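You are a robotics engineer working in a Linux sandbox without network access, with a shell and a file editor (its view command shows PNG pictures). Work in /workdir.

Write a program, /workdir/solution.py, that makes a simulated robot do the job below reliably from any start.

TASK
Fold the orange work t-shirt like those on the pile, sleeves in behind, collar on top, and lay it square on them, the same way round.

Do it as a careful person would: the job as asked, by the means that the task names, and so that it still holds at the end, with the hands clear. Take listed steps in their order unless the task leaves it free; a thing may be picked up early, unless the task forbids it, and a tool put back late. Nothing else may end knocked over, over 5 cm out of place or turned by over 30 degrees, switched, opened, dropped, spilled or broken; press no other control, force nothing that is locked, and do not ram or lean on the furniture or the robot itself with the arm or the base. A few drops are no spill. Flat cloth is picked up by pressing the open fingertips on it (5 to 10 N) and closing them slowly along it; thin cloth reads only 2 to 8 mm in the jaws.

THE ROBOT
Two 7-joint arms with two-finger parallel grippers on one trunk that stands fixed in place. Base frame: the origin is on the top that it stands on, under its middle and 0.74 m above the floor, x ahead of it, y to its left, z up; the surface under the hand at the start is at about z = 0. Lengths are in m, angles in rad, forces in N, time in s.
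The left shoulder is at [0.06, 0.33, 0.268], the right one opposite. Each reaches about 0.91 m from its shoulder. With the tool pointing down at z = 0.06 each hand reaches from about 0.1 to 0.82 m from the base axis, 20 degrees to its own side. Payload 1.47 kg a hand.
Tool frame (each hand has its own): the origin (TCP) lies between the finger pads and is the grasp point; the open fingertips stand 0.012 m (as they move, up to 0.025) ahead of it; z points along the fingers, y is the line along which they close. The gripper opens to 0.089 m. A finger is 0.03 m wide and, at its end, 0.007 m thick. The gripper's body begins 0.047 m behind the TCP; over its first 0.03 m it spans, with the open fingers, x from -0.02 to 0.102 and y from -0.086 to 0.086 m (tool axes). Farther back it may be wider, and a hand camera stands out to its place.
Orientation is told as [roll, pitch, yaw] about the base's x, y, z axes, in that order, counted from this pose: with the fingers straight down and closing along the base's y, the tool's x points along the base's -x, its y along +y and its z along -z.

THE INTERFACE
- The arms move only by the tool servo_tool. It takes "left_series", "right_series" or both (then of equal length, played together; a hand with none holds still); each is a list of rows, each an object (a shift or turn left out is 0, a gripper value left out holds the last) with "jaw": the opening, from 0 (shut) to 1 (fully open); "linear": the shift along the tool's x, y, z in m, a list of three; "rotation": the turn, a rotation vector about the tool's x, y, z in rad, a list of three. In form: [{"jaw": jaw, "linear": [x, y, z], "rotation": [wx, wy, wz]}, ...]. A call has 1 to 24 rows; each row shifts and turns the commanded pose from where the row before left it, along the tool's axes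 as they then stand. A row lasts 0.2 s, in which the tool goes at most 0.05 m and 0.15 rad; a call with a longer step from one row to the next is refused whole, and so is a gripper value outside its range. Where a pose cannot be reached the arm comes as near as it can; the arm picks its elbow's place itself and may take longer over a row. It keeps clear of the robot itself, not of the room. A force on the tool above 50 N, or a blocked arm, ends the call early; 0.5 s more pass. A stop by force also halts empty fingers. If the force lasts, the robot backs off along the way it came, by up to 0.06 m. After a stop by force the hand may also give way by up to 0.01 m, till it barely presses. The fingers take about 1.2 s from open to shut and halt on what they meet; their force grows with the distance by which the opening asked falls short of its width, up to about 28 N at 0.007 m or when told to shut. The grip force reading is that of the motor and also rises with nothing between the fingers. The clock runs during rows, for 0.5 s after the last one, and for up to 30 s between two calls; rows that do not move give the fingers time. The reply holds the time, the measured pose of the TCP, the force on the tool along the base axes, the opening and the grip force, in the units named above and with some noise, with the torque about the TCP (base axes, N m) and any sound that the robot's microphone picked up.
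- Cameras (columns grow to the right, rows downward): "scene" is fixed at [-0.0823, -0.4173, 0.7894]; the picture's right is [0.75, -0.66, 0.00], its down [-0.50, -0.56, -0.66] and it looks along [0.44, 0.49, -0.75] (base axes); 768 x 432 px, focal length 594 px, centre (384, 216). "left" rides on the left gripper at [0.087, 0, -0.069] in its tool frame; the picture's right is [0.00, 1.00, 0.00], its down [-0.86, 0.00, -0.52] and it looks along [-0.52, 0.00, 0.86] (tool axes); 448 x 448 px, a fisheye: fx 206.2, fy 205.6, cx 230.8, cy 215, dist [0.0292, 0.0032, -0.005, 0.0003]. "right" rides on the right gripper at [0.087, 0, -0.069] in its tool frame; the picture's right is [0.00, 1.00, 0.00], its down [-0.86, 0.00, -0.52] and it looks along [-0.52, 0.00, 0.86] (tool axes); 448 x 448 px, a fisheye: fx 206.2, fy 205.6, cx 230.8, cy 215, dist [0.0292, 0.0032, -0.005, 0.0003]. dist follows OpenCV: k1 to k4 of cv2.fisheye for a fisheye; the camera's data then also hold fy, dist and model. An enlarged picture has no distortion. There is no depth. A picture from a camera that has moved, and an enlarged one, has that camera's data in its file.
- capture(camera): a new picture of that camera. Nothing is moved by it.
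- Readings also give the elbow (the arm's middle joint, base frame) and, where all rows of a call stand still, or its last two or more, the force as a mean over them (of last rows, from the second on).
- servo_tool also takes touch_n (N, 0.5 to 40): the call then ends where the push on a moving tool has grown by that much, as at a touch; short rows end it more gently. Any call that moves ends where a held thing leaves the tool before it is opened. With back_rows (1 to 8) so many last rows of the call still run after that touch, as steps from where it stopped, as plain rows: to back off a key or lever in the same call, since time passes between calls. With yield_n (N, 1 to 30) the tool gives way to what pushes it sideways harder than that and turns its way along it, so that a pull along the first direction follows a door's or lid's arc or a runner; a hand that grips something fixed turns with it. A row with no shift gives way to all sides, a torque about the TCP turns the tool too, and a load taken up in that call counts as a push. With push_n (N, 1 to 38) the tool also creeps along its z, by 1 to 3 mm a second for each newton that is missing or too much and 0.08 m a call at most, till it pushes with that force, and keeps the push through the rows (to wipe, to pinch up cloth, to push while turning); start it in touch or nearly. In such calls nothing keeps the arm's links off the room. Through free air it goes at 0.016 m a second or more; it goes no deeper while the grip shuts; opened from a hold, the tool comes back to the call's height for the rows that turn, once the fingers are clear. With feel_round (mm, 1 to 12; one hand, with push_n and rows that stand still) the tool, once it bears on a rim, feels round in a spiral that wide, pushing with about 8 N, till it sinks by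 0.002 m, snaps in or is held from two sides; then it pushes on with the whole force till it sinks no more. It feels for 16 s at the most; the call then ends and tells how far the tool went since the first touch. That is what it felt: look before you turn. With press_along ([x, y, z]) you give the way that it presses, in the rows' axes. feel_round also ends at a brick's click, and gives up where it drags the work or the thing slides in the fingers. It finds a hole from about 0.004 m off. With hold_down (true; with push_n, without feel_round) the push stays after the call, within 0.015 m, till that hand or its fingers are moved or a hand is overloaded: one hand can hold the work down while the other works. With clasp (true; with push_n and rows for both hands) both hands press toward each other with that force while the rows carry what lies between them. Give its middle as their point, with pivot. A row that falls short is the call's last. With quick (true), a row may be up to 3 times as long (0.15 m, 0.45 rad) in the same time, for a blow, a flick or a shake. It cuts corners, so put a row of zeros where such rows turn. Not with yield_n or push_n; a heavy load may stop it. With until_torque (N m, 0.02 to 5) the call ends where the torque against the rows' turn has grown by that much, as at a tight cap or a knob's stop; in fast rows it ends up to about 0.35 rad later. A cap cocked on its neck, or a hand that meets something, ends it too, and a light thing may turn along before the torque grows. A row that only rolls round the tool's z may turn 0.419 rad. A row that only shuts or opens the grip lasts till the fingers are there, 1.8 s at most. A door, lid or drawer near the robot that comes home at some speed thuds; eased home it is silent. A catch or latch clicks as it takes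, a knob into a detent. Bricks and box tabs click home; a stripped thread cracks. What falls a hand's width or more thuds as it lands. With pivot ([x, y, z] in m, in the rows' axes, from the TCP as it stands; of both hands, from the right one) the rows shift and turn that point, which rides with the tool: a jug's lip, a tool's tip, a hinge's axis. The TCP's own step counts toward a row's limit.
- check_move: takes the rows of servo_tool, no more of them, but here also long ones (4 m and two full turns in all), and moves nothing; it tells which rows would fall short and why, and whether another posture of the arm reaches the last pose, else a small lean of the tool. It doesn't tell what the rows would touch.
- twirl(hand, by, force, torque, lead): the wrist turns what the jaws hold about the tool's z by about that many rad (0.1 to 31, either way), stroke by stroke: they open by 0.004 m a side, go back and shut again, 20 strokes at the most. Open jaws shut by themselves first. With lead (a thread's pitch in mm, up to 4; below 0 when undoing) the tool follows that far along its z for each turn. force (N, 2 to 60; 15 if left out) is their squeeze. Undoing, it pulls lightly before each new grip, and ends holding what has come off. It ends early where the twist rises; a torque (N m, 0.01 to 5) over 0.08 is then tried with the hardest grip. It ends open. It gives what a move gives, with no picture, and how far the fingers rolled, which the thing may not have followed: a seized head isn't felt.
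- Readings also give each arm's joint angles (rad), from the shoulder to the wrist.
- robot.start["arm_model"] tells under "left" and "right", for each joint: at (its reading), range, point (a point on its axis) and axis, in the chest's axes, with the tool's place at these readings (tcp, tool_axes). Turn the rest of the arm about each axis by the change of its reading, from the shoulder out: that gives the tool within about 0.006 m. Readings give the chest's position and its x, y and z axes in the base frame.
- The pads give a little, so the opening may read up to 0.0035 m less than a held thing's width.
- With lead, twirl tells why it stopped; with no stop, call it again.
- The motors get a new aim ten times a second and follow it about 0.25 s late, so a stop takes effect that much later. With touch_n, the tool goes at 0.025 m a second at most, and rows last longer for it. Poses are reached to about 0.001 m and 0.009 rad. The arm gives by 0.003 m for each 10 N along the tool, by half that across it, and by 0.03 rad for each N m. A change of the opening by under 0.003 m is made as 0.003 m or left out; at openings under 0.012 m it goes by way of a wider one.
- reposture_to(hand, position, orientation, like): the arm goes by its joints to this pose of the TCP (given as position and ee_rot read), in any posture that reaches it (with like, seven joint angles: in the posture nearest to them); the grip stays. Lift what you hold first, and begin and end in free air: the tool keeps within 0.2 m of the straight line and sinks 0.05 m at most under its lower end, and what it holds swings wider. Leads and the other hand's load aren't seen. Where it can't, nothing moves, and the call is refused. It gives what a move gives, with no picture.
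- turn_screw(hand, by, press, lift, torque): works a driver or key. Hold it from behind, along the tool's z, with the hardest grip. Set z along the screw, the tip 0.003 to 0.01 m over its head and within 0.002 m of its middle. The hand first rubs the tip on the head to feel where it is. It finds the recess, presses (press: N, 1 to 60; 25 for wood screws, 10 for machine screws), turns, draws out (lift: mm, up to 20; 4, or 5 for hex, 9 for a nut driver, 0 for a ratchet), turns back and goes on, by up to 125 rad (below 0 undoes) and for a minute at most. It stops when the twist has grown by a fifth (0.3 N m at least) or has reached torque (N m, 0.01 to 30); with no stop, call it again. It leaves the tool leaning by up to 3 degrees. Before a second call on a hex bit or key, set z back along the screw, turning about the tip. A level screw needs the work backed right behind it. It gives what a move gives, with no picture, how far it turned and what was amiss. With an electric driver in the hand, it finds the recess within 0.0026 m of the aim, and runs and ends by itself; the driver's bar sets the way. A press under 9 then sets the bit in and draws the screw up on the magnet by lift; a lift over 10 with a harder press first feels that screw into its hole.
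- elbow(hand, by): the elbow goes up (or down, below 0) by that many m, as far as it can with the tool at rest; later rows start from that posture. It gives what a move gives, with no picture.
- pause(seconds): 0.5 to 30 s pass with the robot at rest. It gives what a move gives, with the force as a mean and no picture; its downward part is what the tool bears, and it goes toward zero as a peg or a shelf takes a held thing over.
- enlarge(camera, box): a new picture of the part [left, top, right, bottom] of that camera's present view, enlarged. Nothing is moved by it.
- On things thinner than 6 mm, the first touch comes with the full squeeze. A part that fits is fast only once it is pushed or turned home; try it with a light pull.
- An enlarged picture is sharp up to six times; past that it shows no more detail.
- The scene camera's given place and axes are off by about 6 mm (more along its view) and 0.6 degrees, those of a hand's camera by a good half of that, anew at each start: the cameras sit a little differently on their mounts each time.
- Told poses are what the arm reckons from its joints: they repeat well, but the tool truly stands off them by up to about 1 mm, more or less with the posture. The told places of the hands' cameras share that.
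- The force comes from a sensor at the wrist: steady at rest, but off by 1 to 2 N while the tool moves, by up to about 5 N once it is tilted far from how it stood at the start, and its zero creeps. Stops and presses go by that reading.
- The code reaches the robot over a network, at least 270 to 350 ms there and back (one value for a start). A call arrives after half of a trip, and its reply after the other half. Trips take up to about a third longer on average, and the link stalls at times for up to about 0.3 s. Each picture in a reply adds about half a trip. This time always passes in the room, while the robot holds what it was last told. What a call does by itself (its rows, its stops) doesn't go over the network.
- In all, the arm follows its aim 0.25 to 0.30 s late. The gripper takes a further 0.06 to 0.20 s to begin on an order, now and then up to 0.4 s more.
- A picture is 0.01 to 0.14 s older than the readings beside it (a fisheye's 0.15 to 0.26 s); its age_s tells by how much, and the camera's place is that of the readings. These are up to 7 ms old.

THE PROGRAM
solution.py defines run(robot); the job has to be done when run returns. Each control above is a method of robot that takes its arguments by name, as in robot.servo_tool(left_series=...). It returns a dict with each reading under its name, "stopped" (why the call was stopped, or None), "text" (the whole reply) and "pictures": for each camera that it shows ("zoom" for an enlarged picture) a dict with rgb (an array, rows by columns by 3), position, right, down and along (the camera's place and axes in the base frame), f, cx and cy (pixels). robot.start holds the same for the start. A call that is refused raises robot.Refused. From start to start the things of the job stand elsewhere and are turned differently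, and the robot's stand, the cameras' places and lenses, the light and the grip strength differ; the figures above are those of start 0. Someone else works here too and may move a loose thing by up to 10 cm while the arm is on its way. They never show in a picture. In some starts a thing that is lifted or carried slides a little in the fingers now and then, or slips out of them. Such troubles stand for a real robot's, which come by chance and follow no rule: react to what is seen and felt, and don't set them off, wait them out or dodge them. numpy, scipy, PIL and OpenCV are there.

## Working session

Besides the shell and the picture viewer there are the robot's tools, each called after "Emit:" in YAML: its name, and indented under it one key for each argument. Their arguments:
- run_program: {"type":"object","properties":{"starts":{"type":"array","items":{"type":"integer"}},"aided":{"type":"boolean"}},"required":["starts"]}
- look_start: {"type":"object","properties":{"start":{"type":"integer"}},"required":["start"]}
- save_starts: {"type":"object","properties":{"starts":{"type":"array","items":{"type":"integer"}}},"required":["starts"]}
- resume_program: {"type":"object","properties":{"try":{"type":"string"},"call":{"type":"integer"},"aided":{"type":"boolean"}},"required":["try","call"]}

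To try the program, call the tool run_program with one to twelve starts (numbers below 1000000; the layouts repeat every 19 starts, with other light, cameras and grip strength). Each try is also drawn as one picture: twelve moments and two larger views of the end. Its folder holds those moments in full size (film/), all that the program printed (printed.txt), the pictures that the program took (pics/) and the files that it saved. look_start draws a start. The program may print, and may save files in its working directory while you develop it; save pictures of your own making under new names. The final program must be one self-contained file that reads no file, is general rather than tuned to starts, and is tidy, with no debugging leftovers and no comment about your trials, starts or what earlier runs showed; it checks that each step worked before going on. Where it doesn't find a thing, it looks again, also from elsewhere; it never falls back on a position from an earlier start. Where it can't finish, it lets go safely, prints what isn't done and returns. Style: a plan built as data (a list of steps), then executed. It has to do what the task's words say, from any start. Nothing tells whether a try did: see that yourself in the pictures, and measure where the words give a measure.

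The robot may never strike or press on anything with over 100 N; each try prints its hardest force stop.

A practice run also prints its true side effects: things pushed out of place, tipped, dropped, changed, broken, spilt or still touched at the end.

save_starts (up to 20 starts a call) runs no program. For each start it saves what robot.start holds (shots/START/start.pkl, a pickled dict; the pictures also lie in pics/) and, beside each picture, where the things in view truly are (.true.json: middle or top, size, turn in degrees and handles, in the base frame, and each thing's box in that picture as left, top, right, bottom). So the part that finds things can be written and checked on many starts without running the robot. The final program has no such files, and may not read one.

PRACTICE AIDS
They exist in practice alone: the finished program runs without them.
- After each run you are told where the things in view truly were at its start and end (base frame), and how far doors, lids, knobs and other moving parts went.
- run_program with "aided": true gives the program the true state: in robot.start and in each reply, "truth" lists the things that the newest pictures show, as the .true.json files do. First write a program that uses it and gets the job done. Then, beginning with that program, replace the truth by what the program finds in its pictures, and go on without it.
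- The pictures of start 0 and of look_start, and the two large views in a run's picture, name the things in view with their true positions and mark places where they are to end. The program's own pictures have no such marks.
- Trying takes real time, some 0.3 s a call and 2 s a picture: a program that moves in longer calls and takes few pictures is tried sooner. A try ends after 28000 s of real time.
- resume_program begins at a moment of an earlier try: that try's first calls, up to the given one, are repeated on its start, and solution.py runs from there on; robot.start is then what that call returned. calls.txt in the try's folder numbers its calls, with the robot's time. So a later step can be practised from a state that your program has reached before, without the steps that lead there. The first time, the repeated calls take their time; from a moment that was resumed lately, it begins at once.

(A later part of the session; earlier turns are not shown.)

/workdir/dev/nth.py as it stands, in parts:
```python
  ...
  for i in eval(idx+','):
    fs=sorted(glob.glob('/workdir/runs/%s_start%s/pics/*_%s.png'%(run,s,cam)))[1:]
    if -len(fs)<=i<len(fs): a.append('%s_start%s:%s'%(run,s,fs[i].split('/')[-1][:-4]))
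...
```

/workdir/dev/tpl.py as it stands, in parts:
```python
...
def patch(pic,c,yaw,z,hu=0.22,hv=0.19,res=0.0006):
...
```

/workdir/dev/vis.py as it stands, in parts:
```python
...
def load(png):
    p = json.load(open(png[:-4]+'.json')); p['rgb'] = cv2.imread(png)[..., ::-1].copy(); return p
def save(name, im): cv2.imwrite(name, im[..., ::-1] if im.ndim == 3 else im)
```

```bash
cd /workdir; cat dev/tops.py; cat dev/vis.py; cat dev/tpl.py; cat dev/pp.py; cat runs/014_start14/log.txt | cut -c1-260
```

```text
import sys, glob; sys.path.insert(0,'/workdir/dev')
from vis import *
# usage: tops.py res cols [x0,x1,y0,y1] file-globs...
res=float(sys.argv[1]); cols=int(sys.argv[2]); x0,x1,y0,y1=eval(sys.argv[3])
ims=[]
for g in sys.argv[4:]:
    for f in sorted(glob.glob('/workdir/runs/'+g.replace(':','/pics/')+'*.png')):
        im=grid(ortho(load(f),0.003,x0,x1,y0,y1,res),x1,y1,res); cv2.putText(im,f.split('runs/')[1].replace('/pics/',':')[:-4],(30,30),0,0.5,(255,255,255),1); ims.append(im)
while len(ims)%cols: ims.append(ims[0]*0)
save('/workdir/tmp/o.jpg',np.vstack([np.hstack(ims[i:i+cols]) for i in range(0,len(ims),cols)]))
import numpy as np, cv2, json, pickle
def project(pic, P):
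    d = P - np.asarray(pic['position'])
    x, y, z = d @ np.asarray(pic['right']), d @ np.asarray(pic['down']), d @ np.asarray(pic['along'])
    fy = pic.get('fy', pic['f'])
    if pic.get('model') == 'fisheye':
        r = np.hypot(x, y) + 1e-12
        t = np.arctan2(r, z); k = pic['dist']
        td = t * (1 + k[0]*t**2 + k[1]*t**4 + k[2]*t**6 + k[3]*t**8)
        u, v = pic['cx'] + pic['f']*td*x/r, pic['cy'] + fy*td*y/r
        ok = t < 1.25
    else:
        zz = np.maximum(z, 1e-6)
        u, v = pic['cx'] + pic['f']*x/zz, pic['cy'] + fy*y/zz
        ok = z > 0
    return u, v, ok
def ortho(pic, z=0.0, x0=-0.2, x1=0.9, y0=-1.1, y1=0.8, res=0.002):
    xs = np.arange(x1, x0, -res); ys = np.arange(y1, y0, -res)
    X, Y = np.meshgrid(xs, ys, indexing='ij')
    u, v, ok = project(pic, np.stack([X, Y, np.full_like(X, z)], -1))
    u[~ok] = -10
    return cv2.remap(pic['rgb'], u.astype('f4'), v.astype('f4'), cv2.INTER_CUBIC)
def grid(im, x1=0.9, y1=0.8, res=0.002, step=0.1):
    im = im.copy(); h, w = im.shape[:2]
    for x in np.arange(-1, 1.5, step):
        r = int(round((x1-x)/res))
        if 0 <= r < h:
            cv2.putText(im, '%.1f'%x, (0, r), 0, 0.4, (255,255,0), 1)
            for y in np.arange(-1.5, 1.5, step):
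                c = int(round((y1-y)/res)); cv2.drawMarker(im, (c, r), (0,255,255), 0, 5)
    for y in np.arange(-1.5, 1.5, step):
        cv2.putText(im, '%.1f'%y, (int(round((y1-y)/res))-10, 12), 0, 0.4, (255,255,0), 1)
    return im
def load(png):
    p = json.load(open(png[:-4]+'.json')); p['rgb'] = cv2.imread(png)[..., ::-1].copy(); return p
def save(name, im): cv2.imwrite(name, im[..., ::-1] if im.ndim == 3 else im)
import sys; sys.path.insert(0,'/workdir/dev')
from vis import *
def patch(pic,c,yaw,z,hu=0.22,hv=0.19,res=0.0006):
    u=np.arange(hu,-hu,-res); v=np.arange(hv,-hv,-res); U,V=np.meshgrid(u,v,indexing='ij')
    X=c[0]+U*np.cos(yaw)-V*np.sin(yaw); Y=c[1]+U*np.sin(yaw)+V*np.cos(yaw)
    a,b,ok=project(pic,np.stack([X,Y,X*0+z],-1)); a[~ok]=-10
    im=cv2.remap(pic['rgb'],a.astype('f4'),b.astype('f4'),cv2.INTER_CUBIC)
    im=(255*(im/235.)**0.8).clip(0,255).astype('u1')
    for uu in np.arange(-0.5,0.51,0.05):
        for vv in np.arange(-0.2,0.21,0.05):
            cv2.drawMarker(im,(int((hv-vv)/res),int((hu-uu)/res)),(0,255,255),0,5)
    p=lambda uu,vv:(int((hv-vv)/res),int((hu-uu)/res))
    cv2.rectangle(im,p(0.186,0.143),p(-0.186,-0.143),(0,0,255),1)
    return im
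if __name__=='__main__':
    a=patch(load('runs/008_start16/pics/004_right.png'),(0.312,-0.628),np.radians(8),0.039)
    b=patch(load('runs/005_start17/pics/004_right.png'),(0.27,-0.658),np.radians(23),0.039)
    c=patch(load('runs/009_start16/pics/032_right.png'),(0.42,-0.05),np.radians(-90),0.005)
    save('tmp/o.jpg',np.hstack([a,b,c]))
import sys, glob
from PIL import Image, ImageDraw, ImageOps
# usage: pp.py height width run:prefix ...
H=int(sys.argv[1]); WW=int(sys.argv[2]); x=y=0; items=[]
for g in sys.argv[3:]:
  for f in sorted(glob.glob('/workdir/runs/'+g.replace(':','/pics/')+'*.png')):
    im = Image.open(f).convert('RGB'); im = im.resize((im.width * H // im.height, H), Image.LANCZOS)
    im = im.point(lambda v: min(255, int(255*(v/235)**0.85)))
    if x + im.width > WW: x = 0; y += H
    ImageDraw.Draw(im).text((4, 4), f.split('runs/')[1].replace('/pics/',':')[:-4], fill=(255, 255, 0))
    items.append((im, x, y)); x += im.width
W = Image.new('RGB', (max(x+im.width for im,x,y in items), y + H))
for im, x, y in items: W.paste(im, (x, y))
W.save('/workdir/tmp/o.jpg', quality=88)
    TRUTH [[0.372, 0.09, 0.002], [-0.014, -0.157, 0.002], [0.416, -0.337, 0.002], [0.218, -0.075, 0.07]] [0.255, -0.199, 0.04] 0.35 0.075
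    PTRUTH [([0.246, -0.62, 0.029], 5.0, 0), ([0.249, -0.611, 0.009], 3.0, 0)]
    TRUTH [[0.372, 0.09, 0.002], [-0.014, -0.157, 0.002], [0.416, -0.337, 0.002], [0.218, -0.075, 0.07]] [0.255, -0.199, 0.04] 0.35 0.075 [[-0.014, -0.157, 0.002], [0.412, -0.364, 0.002], [0.372, 0.09, 0.002], [0.11, 0.01, 0.005]]
    PILE [ 0.246 -0.62 ] c [168, -628] ang 6.1 stripe [229, 37] tips [[256, 69], [256, -69]]
   sides [[-138, 134], [-136, 134], [-129, 136], [-132, 131], [0, 0], [0, 0]]
   ends [[-82, 230], [-87, 255], [-88, 245], [-90, 255], [-88, 230]]
== nipped t=13.8 real 208 
    l [0.3008, 0.1699, 0.3596] err 0.001 F [0.1, -0.1, -0.1] w 0.089 0.0 q [0.75, -0.64, -0.11, 2.22, -0.06, 1.56, 0.12]
    r [0.3704, -0.1982, 0.0531] err 0.001 F [-0.4, 0.3, -0.6] w 0.0048 17.8 q [-0.33, -0.11, 0.76, 2.72, 0.15, 0.5, -0.13]
== pulled t=17.1 real 383 
    l [0.3008, 0.1699, 0.3596] err 0.001 F [0.1, -0.1, -0.1] w 0.089 0.0 q [0.75, -0.64, -0.11, 2.22, -0.06, 1.56, 0.12]
    r [0.5498, -0.1605, 0.3394] err 0.001 F [-0.5, 0.1, -0.8] w 0.0045 27.8 q [-0.36, 0.18, 0.78, 1.56, -0.13, 1.45, 1.27]
    TRUTH [[0.297, 0.156, 0.002], [0.171, -0.285, 0.002], [0.543, -0.175, 0.189], [0.285, -0.074, 0.053]] [0.529, -0.082, 0.125] 0.33 0.326
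{'i': np.int64(434), 'p': array([ 0.17276167, -0.28591616]), 'back': array([-0.0975002,  0.9952355]), 'fwd': array([0.99467766, 0.10303567]), 'angle': 1.5652328150620995} [ 0.17799301 -0.16713979] 3.2109304391329596 0.12
== over B t=21.1 real 496 
    l [0.1777, -0.1672, 0.0893] err 0.001 F [0.0, -0.3, 0.3] w 0.04 0.1 q [0.94, 0.35, 0.42, 2.05, -0.2, 0.78, 1.54]
    r [0.5497, -0.1602, 0.3397] err 0.000 F [-1.0, 0.3, -1.1] w 0.0045 27.8 q [-0.36, 0.18, 0.78, 1.56, -0.13, 1.45, 1.26]
    TRUTH [[0.297, 0.156, 0.002], [0.171, -0.285, 0.002], [0.542, -0.178, 0.19], [0.285, -0.074, 0.053]] [0.529, -0.082, 0.126] 0.33 0.327
[ 0.17799301 -0.16713979] [ 0.17630954 -0.16344174]
== nipped t=29.2 real 687 
    l [0.1762, -0.1629, 0.0536] err 0.001 F [0.7, -0.1, -0.2] w 0.0061 2.8 q [0.96, 0.41, 0.39, 2.09, -0.24, 0.69, 1.57]
    r [0.5497, -0.1602, 0.3398] err 0.000 F [-0.9, 0.3, -1.0] w 0.0045 27.9 q [-0.36, 0.18, 0.78, 1.56, -0.13, 1.45, 1.26]
== laid t=42.4 real 1126 
    l [0.2707, 0.4204, 0.0309] err 0.002 F [1.6, -0.1, 5.5] w 0.0038 27.9 q [0.31, -0.48, -0.96, 3.02, -0.76, 0.58, -1.48]
    r [0.177, -0.1657, 0.0309] err 0.002 F [2.5, 0.1, 6.9] w 0.0038 28.1 q [0.44, -0.46, 0.7, 3.06, 0.51, 0.64, 2.19]
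    TRUTH [[0.619, 0.448, 0.002], [0.363, 0.403, 0.002], [0.28, -0.15, 0.007], [0.514, -0.046, 0.001]] [0.387, -0.212, 0.002] 0.71 0.04
LAID c [388, 22] ang -90.2 stripe [231, 36] tips [[246, 77], [250, -77]]
   sides [[-221, 159], [-203, 219], [-184, 210], [-170, 218], [-144, 229], [-123, 231]]
   ends [[-422, 219], [-420, 239], [-424, 230], [-410, 242], [-421, 233]]
== looked t=48.1 real 1200 
    l [0.4396, 0.0404, 0.4406] err 0.001 F [0.0, -0.1, 0.0] w 0.04 0.0 q [0.61, 0.08, 0.05, 1.34, -0.01, 1.73, 0.65]
    r [0.2005, -0.2408, 0.1481] err 0.002 F [-0.8, 0.5, 0.1] w 0.04 0.1 q [0.27, -0.86, 0.3, 2.9, 0.19, 1.35, 1.94]
== pressed t=54.1 real 1243 
    l [0.5644, -0.1494, 0.0272] err 0.003 F [-0.1, 0.3, 3.0] w 0.04 0.2 q [0.65, 1.05, 0.19, 1.03, -0.18, 1.06, -0.74]
    r [0.1966, -0.1713, 0.0275] err 0.003 F [-1.2, -4.1, 16.7] w 0.0413 2.2 q [0.51, -0.43, 0.55, 3.1, 0.36, 0.5, 2.26]
== grabbed t=61.1 real 1475 
    l [0.5636, -0.1489, 0.0554] err 0.001 F [-1.3, 0.0, 0.0] w 0.0045 8.2 q [0.65, 1.0, 0.2, 1.03, -0.18, 1.11, -0.74]
    r [0.195, -0.1726, 0.0532] err 0.002 F [1.5, 0.5, -0.4] w 0.0051 27.5 q [0.55, -0.6, 0.52, 3.09, 0.37, 0.69, 2.25]
spots [0.17025833 0.17664798] [ 0.19481104 -0.19234044]
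== hang t=68.5 real 1733 
    l [0.599, 0.4763, 0.6553] err 0.002 F [-0.9, -2.3, -0.5] w 0.0038 6.5 q [-0.07, 0.0, -0.2, 1.14, 0.0, 1.22, -0.33]
    r [0.5985, 0.1056, 0.6548] err 0.002 F [-0.3, 1.3, -0.8] w 0.0048 27.8 q [0.46, 0.3, 0.31, 1.0, -0.16, 0.79, 0.82]
    TRUTH [[0.631, 0.446, 0.026], [0.618, 0.206, 0.049], [0.664, 0.166, 0.572], [0.633, 0.526, 0.476]] [0.621, 0.309, 0.656] 0.1 0.683
== reversal t=73.2 real 1831 
    l [0.1947, 0.4751, 0.3246] err 0.001 F [0.2, -0.8, 0.2] w 0.0038 6.9 q [-0.22, -0.94, -0.35, 2.41, -0.22, 1.76, -0.51]
    r [0.1944, 0.1047, 0.3241] err 0.002 F [0.0, 1.4, -0.2] w 0.0045 28.6 q [0.66, -0.1, 0.58, 1.86, 0.06, 1.36, 1.29]
    TRUTH [[0.577, 0.495, 0.007], [0.563, 0.203, 0.006], [0.215, 0.129, 0.223], [0.216, 0.494, 0.147]] [0.225, 0.294, 0.309] 0.47 0.335
    TRUTH [[0.577, 0.495, 0.007], [0.563, 0.203, 0.006], [0.215, 0.129, 0.223], [0.215, 0.494, 0.146]] [0.225, 0.294, 0.309] 0.47 0.336
== halved t=77.7 real 1924 
    l [0.5013, 0.4755, 0.0347] err 0.001 F [-1.0, -1.5, 1.2] w 0.0038 6.4 q [0.02, 0.34, -0.33, 2.26, 0.2, 0.57, -0.53]
    r [0.5012, 0.1064, 0.0348] err 0.001 F [-0.9, 2.0, 2.4] w 0.0045 28.2 q [0.57, 0.76, 0.27, 1.55, -0.24, 0.86, 0.99]
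    TRUTH [[0.581, 0.495, 0.008], [0.562, 0.204, 0.006], [0.422, 0.125, 0.002], [0.342, 0.518, 0.011]] [0.544, 0.294, 0.006] 0.42 0.042
HALF c [307, 289] ang 11.6 stripe [238, 39] tips [[296, 74], [263, -74]]
   sides [[-199, 185], [-235, 236], [-207, 236], [-185, -67], [0, 0], [0, 0]]
   ends [[-44, 304], [-59, 293], [-68, 281], [-75, 267], [-88, 251]]
== half t=82.1 real 1985 
    l [0.4394, 0.2908, 0.4404] err 0.001 F [-0.1, -0.2, 0.1] w 0.04 0.0 q [0.22, -0.26, -0.09, 1.7, -0.02, 1.7, 0.12]
    r [0.4205, -0.1496, 0.2977] err 0.002 F [0.0, 0.4, 0.3] w 0.0403 0.1 q [0.26, -0.26, 0.18, 2.11, 0.05, 1.29, 0.42]
hem [[0.31, 0.146], [0.233, -0.135], [0.079, -0.184], [0.08, 0.217]]
shove [ 0.246 -0.62 ] 0.11 [ 0.36  -0.614] 0.0 off 0.015 swerve 0.00
== shoved t=93.3 real 2001 
    l [0.4393, 0.2908, 0.4401] err 0.001 F [0.1, -0.2, 0.1] w 0.04 0.1 q [0.22, -0.26, -0.09, 1.7, -0.02, 1.7, 0.12]
    r [0.1355, -0.5982, 0.0154] err 0.004 F [0.2, -0.1, 0.1] w 0.089 0.1 q [-0.87, -0.1, -0.47, 2.92, -0.14, 0.32, 1.94]
    PTRUTH [([0.365, -0.603, 0.029], 3.0, 0), ([0.37, -0.596, 0.009], 1.0, 0)]
    TRUTH [[0.581, 0.495, 0.008], [0.562, 0.204, 0.006], [0.422, 0.125, 0.002], [0.342, 0.518, 0.011]] [0.544, 0.294, 0.006] 0.42 0.042 [[0.258, 0.098, 0.027], [0.577, 0.134, 0.012], [0.582, 0.507, 0.002], [0.244, 0.515, 0.014]]
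    PILE [ 0.365 -0.605] c [287, -609] ang 3.4 stripe [228, 37] tips [[253, 68], [255, -68]]
   sides [[-135, 136], [-135, 134], [-130, 129], [-132, 129], [0, 0], [0, 0]]
   ends [[-85, 226], [-88, 251], [-90, 243], [-89, 254], [-88, 230]]
shove [ 0.365 -0.605] 0.06 [ 0.385 -0.16 ] 0.08 off -0.001 swerve -0.11
== shoved t=109.2 real 2033 
    l [0.4393, 0.2908, 0.4401] err 0.001 F [0.1, -0.2, 0.1] w 0.04 0.1 q [0.22, -0.26, -0.09, 1.7, -0.02, 1.7, 0.12]
    r [0.4022, -0.3424, 0.0161] err 0.004 F [-0.1, 0.1, 0.1] w 0.089 0.1 q [0.42, 0.08, -0.44, 2.71, 0.11, 0.35, 1.37]
    PTRUTH [([0.382, -0.161, 0.029], 6.0, 0), ([0.387, -0.156, 0.009], 5.0, 0)]
    TRUTH [[0.581, 0.495, 0.008], [0.562, 0.204, 0.006], [0.422, 0.125, 0.002], [0.342, 0.518, 0.011]] [0.544, 0.294, 0.006] 0.42 0.042 [[0.258, 0.098, 0.027], [0.577, 0.134, 0.012], [0.582, 0.507, 0.002], [0.244, 0.515, 0.014]]
    PILE [ 0.381 -0.161] c [304, -170] ang 6.2 stripe [228, 37] tips [[253, 68], [254, -68]]
   sides [[-138, 135], [-136, 133], [-131, 129], [-131, 130], [0, 0], [0, 0]]
   ends [[-84, 227], [-89, 252], [-90, 242], [-91, 252], [-89, 230]]
== pile here t=112.8 real 2040 
    l [0.4393, 0.2906, 0.4401] err 0.001 F [0.2, -0.2, 0.2] w 0.04 0.0 q [0.22, -0.26, -0.09, 1.7, -0.02, 1.7, 0.12]
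    r [0.4413, -0.1599, 0.418] err 0.002 F [-0.6, 0.2, -0.1] w 0.089 0.0 q [0.84, -0.18, -0.36, 1.68, -0.07, 1.63, 0.48]
side spots -0.09094248385269456 0.15
== pressed t=118.6 real 2114 
    l [0.4839, 0.1788, 0.0301] err 0.005 F [-3.2, -0.2, 11.1] w 0.0406 1.5 q [0.32, 0.29, 0.02, 2.33, -0.01, 0.52, 0.55]
    r [0.2705, 0.1373, 0.0296] err 0.006 F [-2.2, -3.4, 14.2] w 0.0406 2.2 q [1.17, 0.44, -0.02, 2.08, 0.01, 0.62, 0.94]
== grabbed t=122.2 real 2283 
    l [0.483, 0.1803, 0.0545] err 0.001 F [-0.2, 0.1, -0.1] w 0.0045 28.1 q [0.32, 0.22, 0.02, 2.33, -0.01, 0.59, 0.55]
    r [0.2694, 0.1352, 0.0518] err 0.003 F [-0.1, 0.4, -0.1] w 0.0061 15.6 q [1.17, 0.39, -0.02, 2.08, 0.0, 0.67, 0.94]
== hang2 t=129.5 real 2507 
    l [0.4994, -0.2581, 0.5815] err 0.003 F [-3.2, -0.6, 1.2] w 0.0038 27.6 q [0.72, 0.41, 0.32, 1.0, -0.21, 0.76, 1.13]
    r [0.2809, -0.2839, 0.5774] err 0.003 F [1.5, 0.0, -0.3] w 0.0051 28.1 q [1.03, -0.51, -0.36, 1.35, -0.23, 2.26, 0.45]
    TRUTH [[0.521, -0.317, 0.1], [0.542, -0.269, 0.478], [0.387, -0.295, 0.43], [0.516, -0.257, 0.121]] [0.584, -0.263, 0.475] 0.08 0.588
    TRUTH [[0.49, -0.253, 0.041], [0.493, 0.039, 0.223], [0.333, -0.004, 0.178], [0.486, -0.196, 0.042]] [0.54, 0.039, 0.212] 0.22 0.337
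== tucked t=137.5 real 2803 
    l [0.4685, -0.2743, 0.0765] err 0.003 F [-1.2, 2.1, 4.1] w 0.0038 28.0 q [0.85, 0.99, 0.23, 1.04, -0.24, 0.96, 1.18]
    r [0.2506, -0.298, 0.0741] err 0.003 F [0.9, 3.6, 6.7] w 0.0051 27.8 q [0.63, -0.7, -0.6, 3.02, -0.45, 0.94, 0.38]
    PTRUTH [([0.382, -0.161, 0.029], 6.0, 0)]
    TRUTH [[0.486, -0.251, 0.041], [0.509, -0.2, 0.065], [0.326, -0.185, 0.066], [0.485, -0.196, 0.04]] [0.536, -0.189, 0.041] 0.25 0.083 [[0.234, -0.313, 0.04], [0.552, -0.261, 0.041], [0.545, -0.029, 0.059], [0.219, -0.077, 0.048]]
    PILE [ 0.386 -0.162] c [308, -156] ang -4.5 stripe [232, 39] tips [[248, 54], [249, -54]]
   sides [[-117, 144], [-135, 136], [-151, 117], [-53, 100], [0, 0], [0, 0]]
   ends [[0, 229], [-95, 246], [-87, 243], [-76, 248], [-73, 207]]
== stack t=144.5 real 2905 
    l [0.4205, 0.2997, 0.3592] err 0.001 F [0.1, -0.1, 0.2] w 0.04 0.0 q [0.18, -0.39, -0.08, 2.05, -0.03, 1.48, 0.11]
    r [0.4401, -0.1627, 0.4584] err 0.002 F [-0.3, 0.1, 0.0] w 0.0403 0.0 q [0.81, -0.13, -0.35, 1.51, -0.05, 1.75, 0.45]
BOX [-0.17 -0.14] [0.182 0.13 ] stripe [0.006 0.013]
shove [ 0.381 -0.161] 0.11 [ 0.305 -0.613] 0.09 off 0.001 swerve -0.23
== shoved t=156.8 real 3025 
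    l [0.4205, 0.2998, 0.3592] err 0.001 F [0.0, 0.0, 0.2] w 0.04 0.0 q [0.18, -0.39, -0.08, 2.05, -0.03, 1.48, 0.11]
    r [0.2912, -0.4309, 0.0167] err 0.003 F [-0.2, 0.1, 0.0] w 0.089 0.0 q [0.28, -0.25, -0.86, 2.99, -0.56, 0.36, -1.7]
    PTRUTH [([0.311, -0.609, 0.029], 4.0, 0), ([0.316, -0.604, 0.009], 4.0, 0)]
    TRUTH [[0.413, -0.707, 0.041], [0.438, -0.658, 0.064], [0.254, -0.636, 0.066], [0.414, -0.653, 0.04]] [0.467, -0.647, 0.041] 0.25 0.082 [[0.16, -0.762, 0.039], [0.478, -0.722, 0.04], [0.479, -0.488, 0.058], [0.15, -0.524, 0.049]]
    PILE [ 0.313 -0.62 ] c [236, -607] ang -10.1 stripe [232, 40] tips [[248, 66], [254, -66]]
   sides [[-107, 156], [-132, 151], [-154, 119], [-33, 98], [0, 0], [0, 0]]
   ends [[-5, 225], [-100, 248], [-85, 256], [-71, 253], [-64, 151]]
shove [ 0.308 -0.619] 0.01 [ 0.246 -0.62 ] 0.11 off -0.025 swerve -0.03
== shoved t=166.8 real 3058 
    l [0.4204, 0.2997, 0.3592] err 0.001 F [0.0, -0.2, 0.3] w 0.04 0.0 q [0.18, -0.39, -0.08, 2.05, -0.03, 1.48, 0.11]
    r [0.4715, -0.5705, 0.0165] err 0.004 F [-0.1, -0.2, 0.2] w 0.089 0.1 q [-0.1, 0.43, -0.42, 2.21, 0.33, 0.56, -0.87]
    PTRUTH [([0.249, -0.6, 0.029], 5.0, 0), ([0.259, -0.594, 0.009], 5.0, 0)]
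    TRUTH [[0.353, -0.696, 0.041], [0.376, -0.646, 0.064], [0.193, -0.628, 0.066], [0.352, -0.642, 0.04]] [0.404, -0.635, 0.041] 0.25 0.082 [[0.101, -0.756, 0.039], [0.417, -0.709, 0.04], [0.414, -0.475, 0.058], [0.086, -0.518, 0.048]]
    PILE [ 0.25  -0.611] c [173, -599] ang -9.0 stripe [232, 40] tips [[248, 65], [254, -65]]
   sides [[-107, 156], [-132, 149], [-156, 117], [-34, 98], [0, 0], [0, 0]]
   ends [[1, 227], [-98, 247], [-85, 257], [-69, 254], [-65, 151]]
HOME [-0.00028313  0.00995365] -0.07739053427781684
== end t=170.1 real 3065 
    l [0.4205, 0.2998, 0.3592] err 0.001 F [0.1, -0.3, 0.3] w 0.04 0.2 q [0.18, -0.39, -0.08, 2.05, -0.03, 1.48, 0.11]
    r [0.3263, -0.6196, 0.417] err 0.003 F [-0.3, 0.0, -0.1] w 0.089 0.1 q [-0.13, -0.3, -0.56, 1.75, -0.16, 1.64, -0.68]
    TRUTH [[0.353, -0.696, 0.041], [0.376, -0.646, 0.064], [0.193, -0.628, 0.066], [0.352, -0.642, 0.04]] [0.404, -0.635, 0.041] 0.25 0.082
```

View /workdir/tmp/o.jpg

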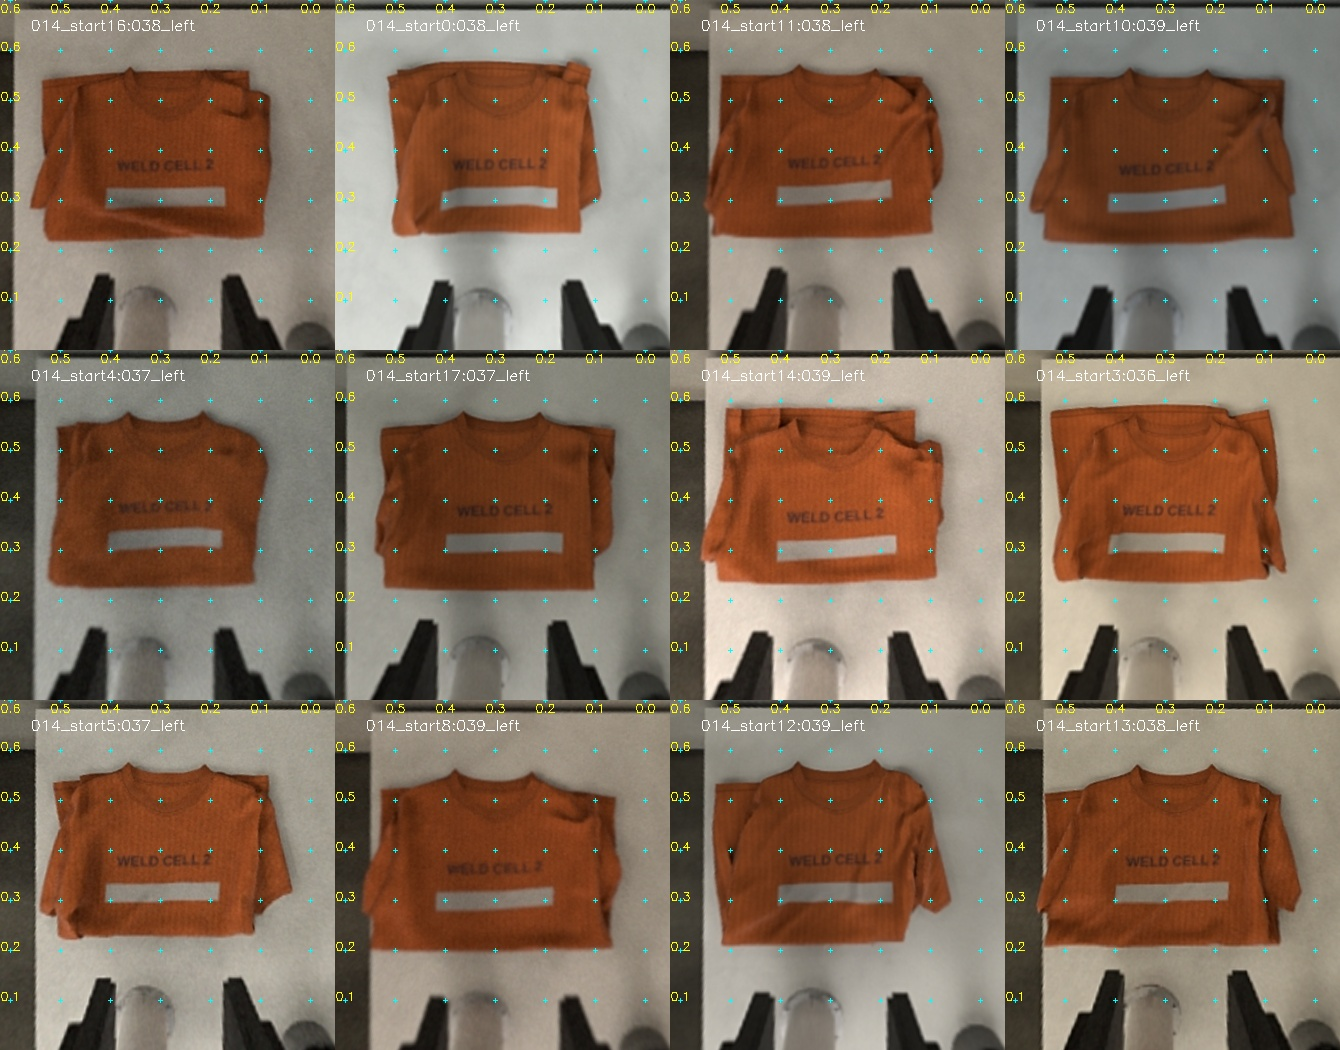

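```bash
cd /workdir; cat > dev/stack.py <<'E'
import sys, glob, re, json; sys.path.insert(0,'/workdir/dev')
from vis import *
from tpl import patch
# usage: stack.py run cols index starts...  index (negative) into the right camera's pile pictures (PTRUTH lines); 's' = the one after "tucked"
run, cols = sys.argv[1], int(sys.argv[2])
ims=[]
for s in sys.argv[4:]:
    d='/workdir/runs/%s_start%s/'%(run,s)
    L=open(d+'log.txt').read().split('\n')
    T=[(n,eval(l.split('PTRUTH')[1])) for n,l in enumerate(L) if 'PTRUTH' in l]
    nt=[n for n,l in enumerate(L) if l.startswith('== tucked')][0]
    sidx=[i for i,(n,_) in enumerate(T) if n>nt][0]-len(T)
    T=[t for _,t in T]
    fs=sorted(glob.glob(d+'pics/*_right.png'))[1:]
    for i in eval(sys.argv[3]+',',{'s':sidx}):
        if not -len(T)<=i<len(T) or not T[i]: continue
        c,a,_=max(T[i],key=lambda t:t[0][2])
        im=patch(load(fs[i]),c,np.radians(a),0.052,0.26,0.2,0.0011)
        cv2.putText(im,'%s:%s'%(s,fs[i].split('/')[-1][:3]),(5,18),0,0.6,(255,255,255),1); ims.append(im)
while len(ims)%cols: ims.append(ims[0]*0)
save('/workdir/tmp/o.jpg',np.vstack([np.hstack(ims[i:i+cols]) for i in range(0,len(ims),cols)]))
E
python3 dev/stack.py 014 4 s 16 0 11 10 4 17 14 3 5 8 12 13; for s in 16 0 11 10 4 17 14 3 5 8 12 13; do echo $s; grep -E "^hem|^side spots|^BOX|^HOME|STOPPED|NOTE|OFF" runs/014_start$s/log.txt | cut -c1-200; done
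```

```text
16
hem [[0.242, 0.228], [0.238, -0.126], [0.068, -0.166], [0.039, 0.169]]
side spots -0.08755236076227338 0.165
BOX [-0.187 -0.151] [0.193 0.132] stripe [0.008 0.013]
HOME [-0.00163258  0.00098573] -0.053541531733444586
0
hem [[0.26, 0.205], [0.253, -0.158], [0.014, -0.161], [0.022, 0.135]]
side spots -0.0822482778905188 0.165
BOX [-0.19  -0.184] [0.197 0.132] stripe [0.005 0.006]
HOME [-0.00079903 -0.00059402] 0.002053283167819109
11
hem [[0.226, 0.233], [0.228, -0.115], [0.104, -0.164], [0.021, 0.171]]
side spots -0.07869196855677688 0.165
BOX [-0.203 -0.141] [0.175 0.131] stripe [-0.016  0.012]
HOME [-0.00618091 -0.00083398] 0.01102774528896959
10
hem [[0.237, 0.236], [0.239, -0.221], [0.107, -0.161], [0.028, 0.176]]
side spots -0.07354568117792634 0.18
BOX [-0.227 -0.158] [0.177 0.136] stripe [-0.009 -0.003]
HOME [ 0.00106721 -0.00161114] -0.0013650633684295886
4
hem [[0.216, 0.211], [0.214, -0.104], [0.136, -0.121], [-0.004, 0.145]]
side spots -0.08719674016186366 0.18
BOX [-0.252 -0.139] [0.187 0.134] stripe [0.   0.01]
HOME [0.01060373 0.00340488] -0.09151528961080013
17
hem [[0.224, 0.226], [0.213, -0.223], [0.021, -0.187], [0.039, 0.171]]
side spots -0.0956932972302835 0.18
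BOX [-0.219 -0.153] [0.195 0.131] stripe [0.005 0.007]
HOME [-0.01293806  0.00636332] -0.06782481556734826
14
hem [[0.31, 0.146], [0.233, -0.135], [0.079, -0.184], [0.08, 0.217]]
side spots -0.09094248385269456 0.15
BOX [-0.17 -0.14] [0.182 0.13 ] stripe [0.006 0.013]
HOME [-0.00028313  0.00995365] -0.07739053427781684
3
STOPPED stopped in row 1 (right hand): the force on the tool passed its limit at 50 N (the readings are from after the stop); the commanded pose is now the measured one
hem [[0.272, 0.201], [0.247, -0.22], [-0.01, -0.163], [0.006, 0.143]]
STOPPED stopped in row 10 (right hand): the force on the tool passed its limit at 50 N (the readings are from after the stop); the commanded pose is now the measured one
side spots -0.08183157456213774 0.15
BOX [-0.177 -0.151] [0.175 0.13 ] stripe [0.001 0.014]
HOME [-0.00027741  0.0084742 ] -0.011328947947930712
5
hem [[0.208, 0.213], [0.237, -0.206], [0.049, -0.203], [0.016, 0.174]]
side spots -0.07828409057640331 0.15
BOX [-0.245 -0.157] [0.178 0.133] stripe [-0.01   0.004]
HOME [ 0.00082046 -0.00135671] -0.025988378287000447
8
hem [[0.225, 0.221], [0.204, -0.234], [0.076, -0.203], [0.025, 0.182]]
side spots -0.09738473660480575 0.165
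BOX [-0.226 -0.131] [0.186 0.145] stripe [0.01  0.014]
HOME [-0.00313223  0.00704165] -0.010278943693333764
12
hem [[0.211, 0.231], [0.23, -0.129], [0.053, -0.169], [-0.011, 0.171]]
side spots -0.05745835734377411 0.165
BOX [-0.196 -0.157] [0.182 0.133] stripe [0.    0.003]
HOME [-0.00560088  0.00287428] -0.009731968691621642
13
hem [[0.187, 0.253], [0.194, -0.214], [0.048, -0.189], [0.005, 0.15]]
side spots -0.10004911933292512 0.165
BOX [-0.225 -0.151] [0.196 0.156] stripe [0.008 0.009]
HOME [ 0.0107634 -0.0060152] -0.017953860811270816
```

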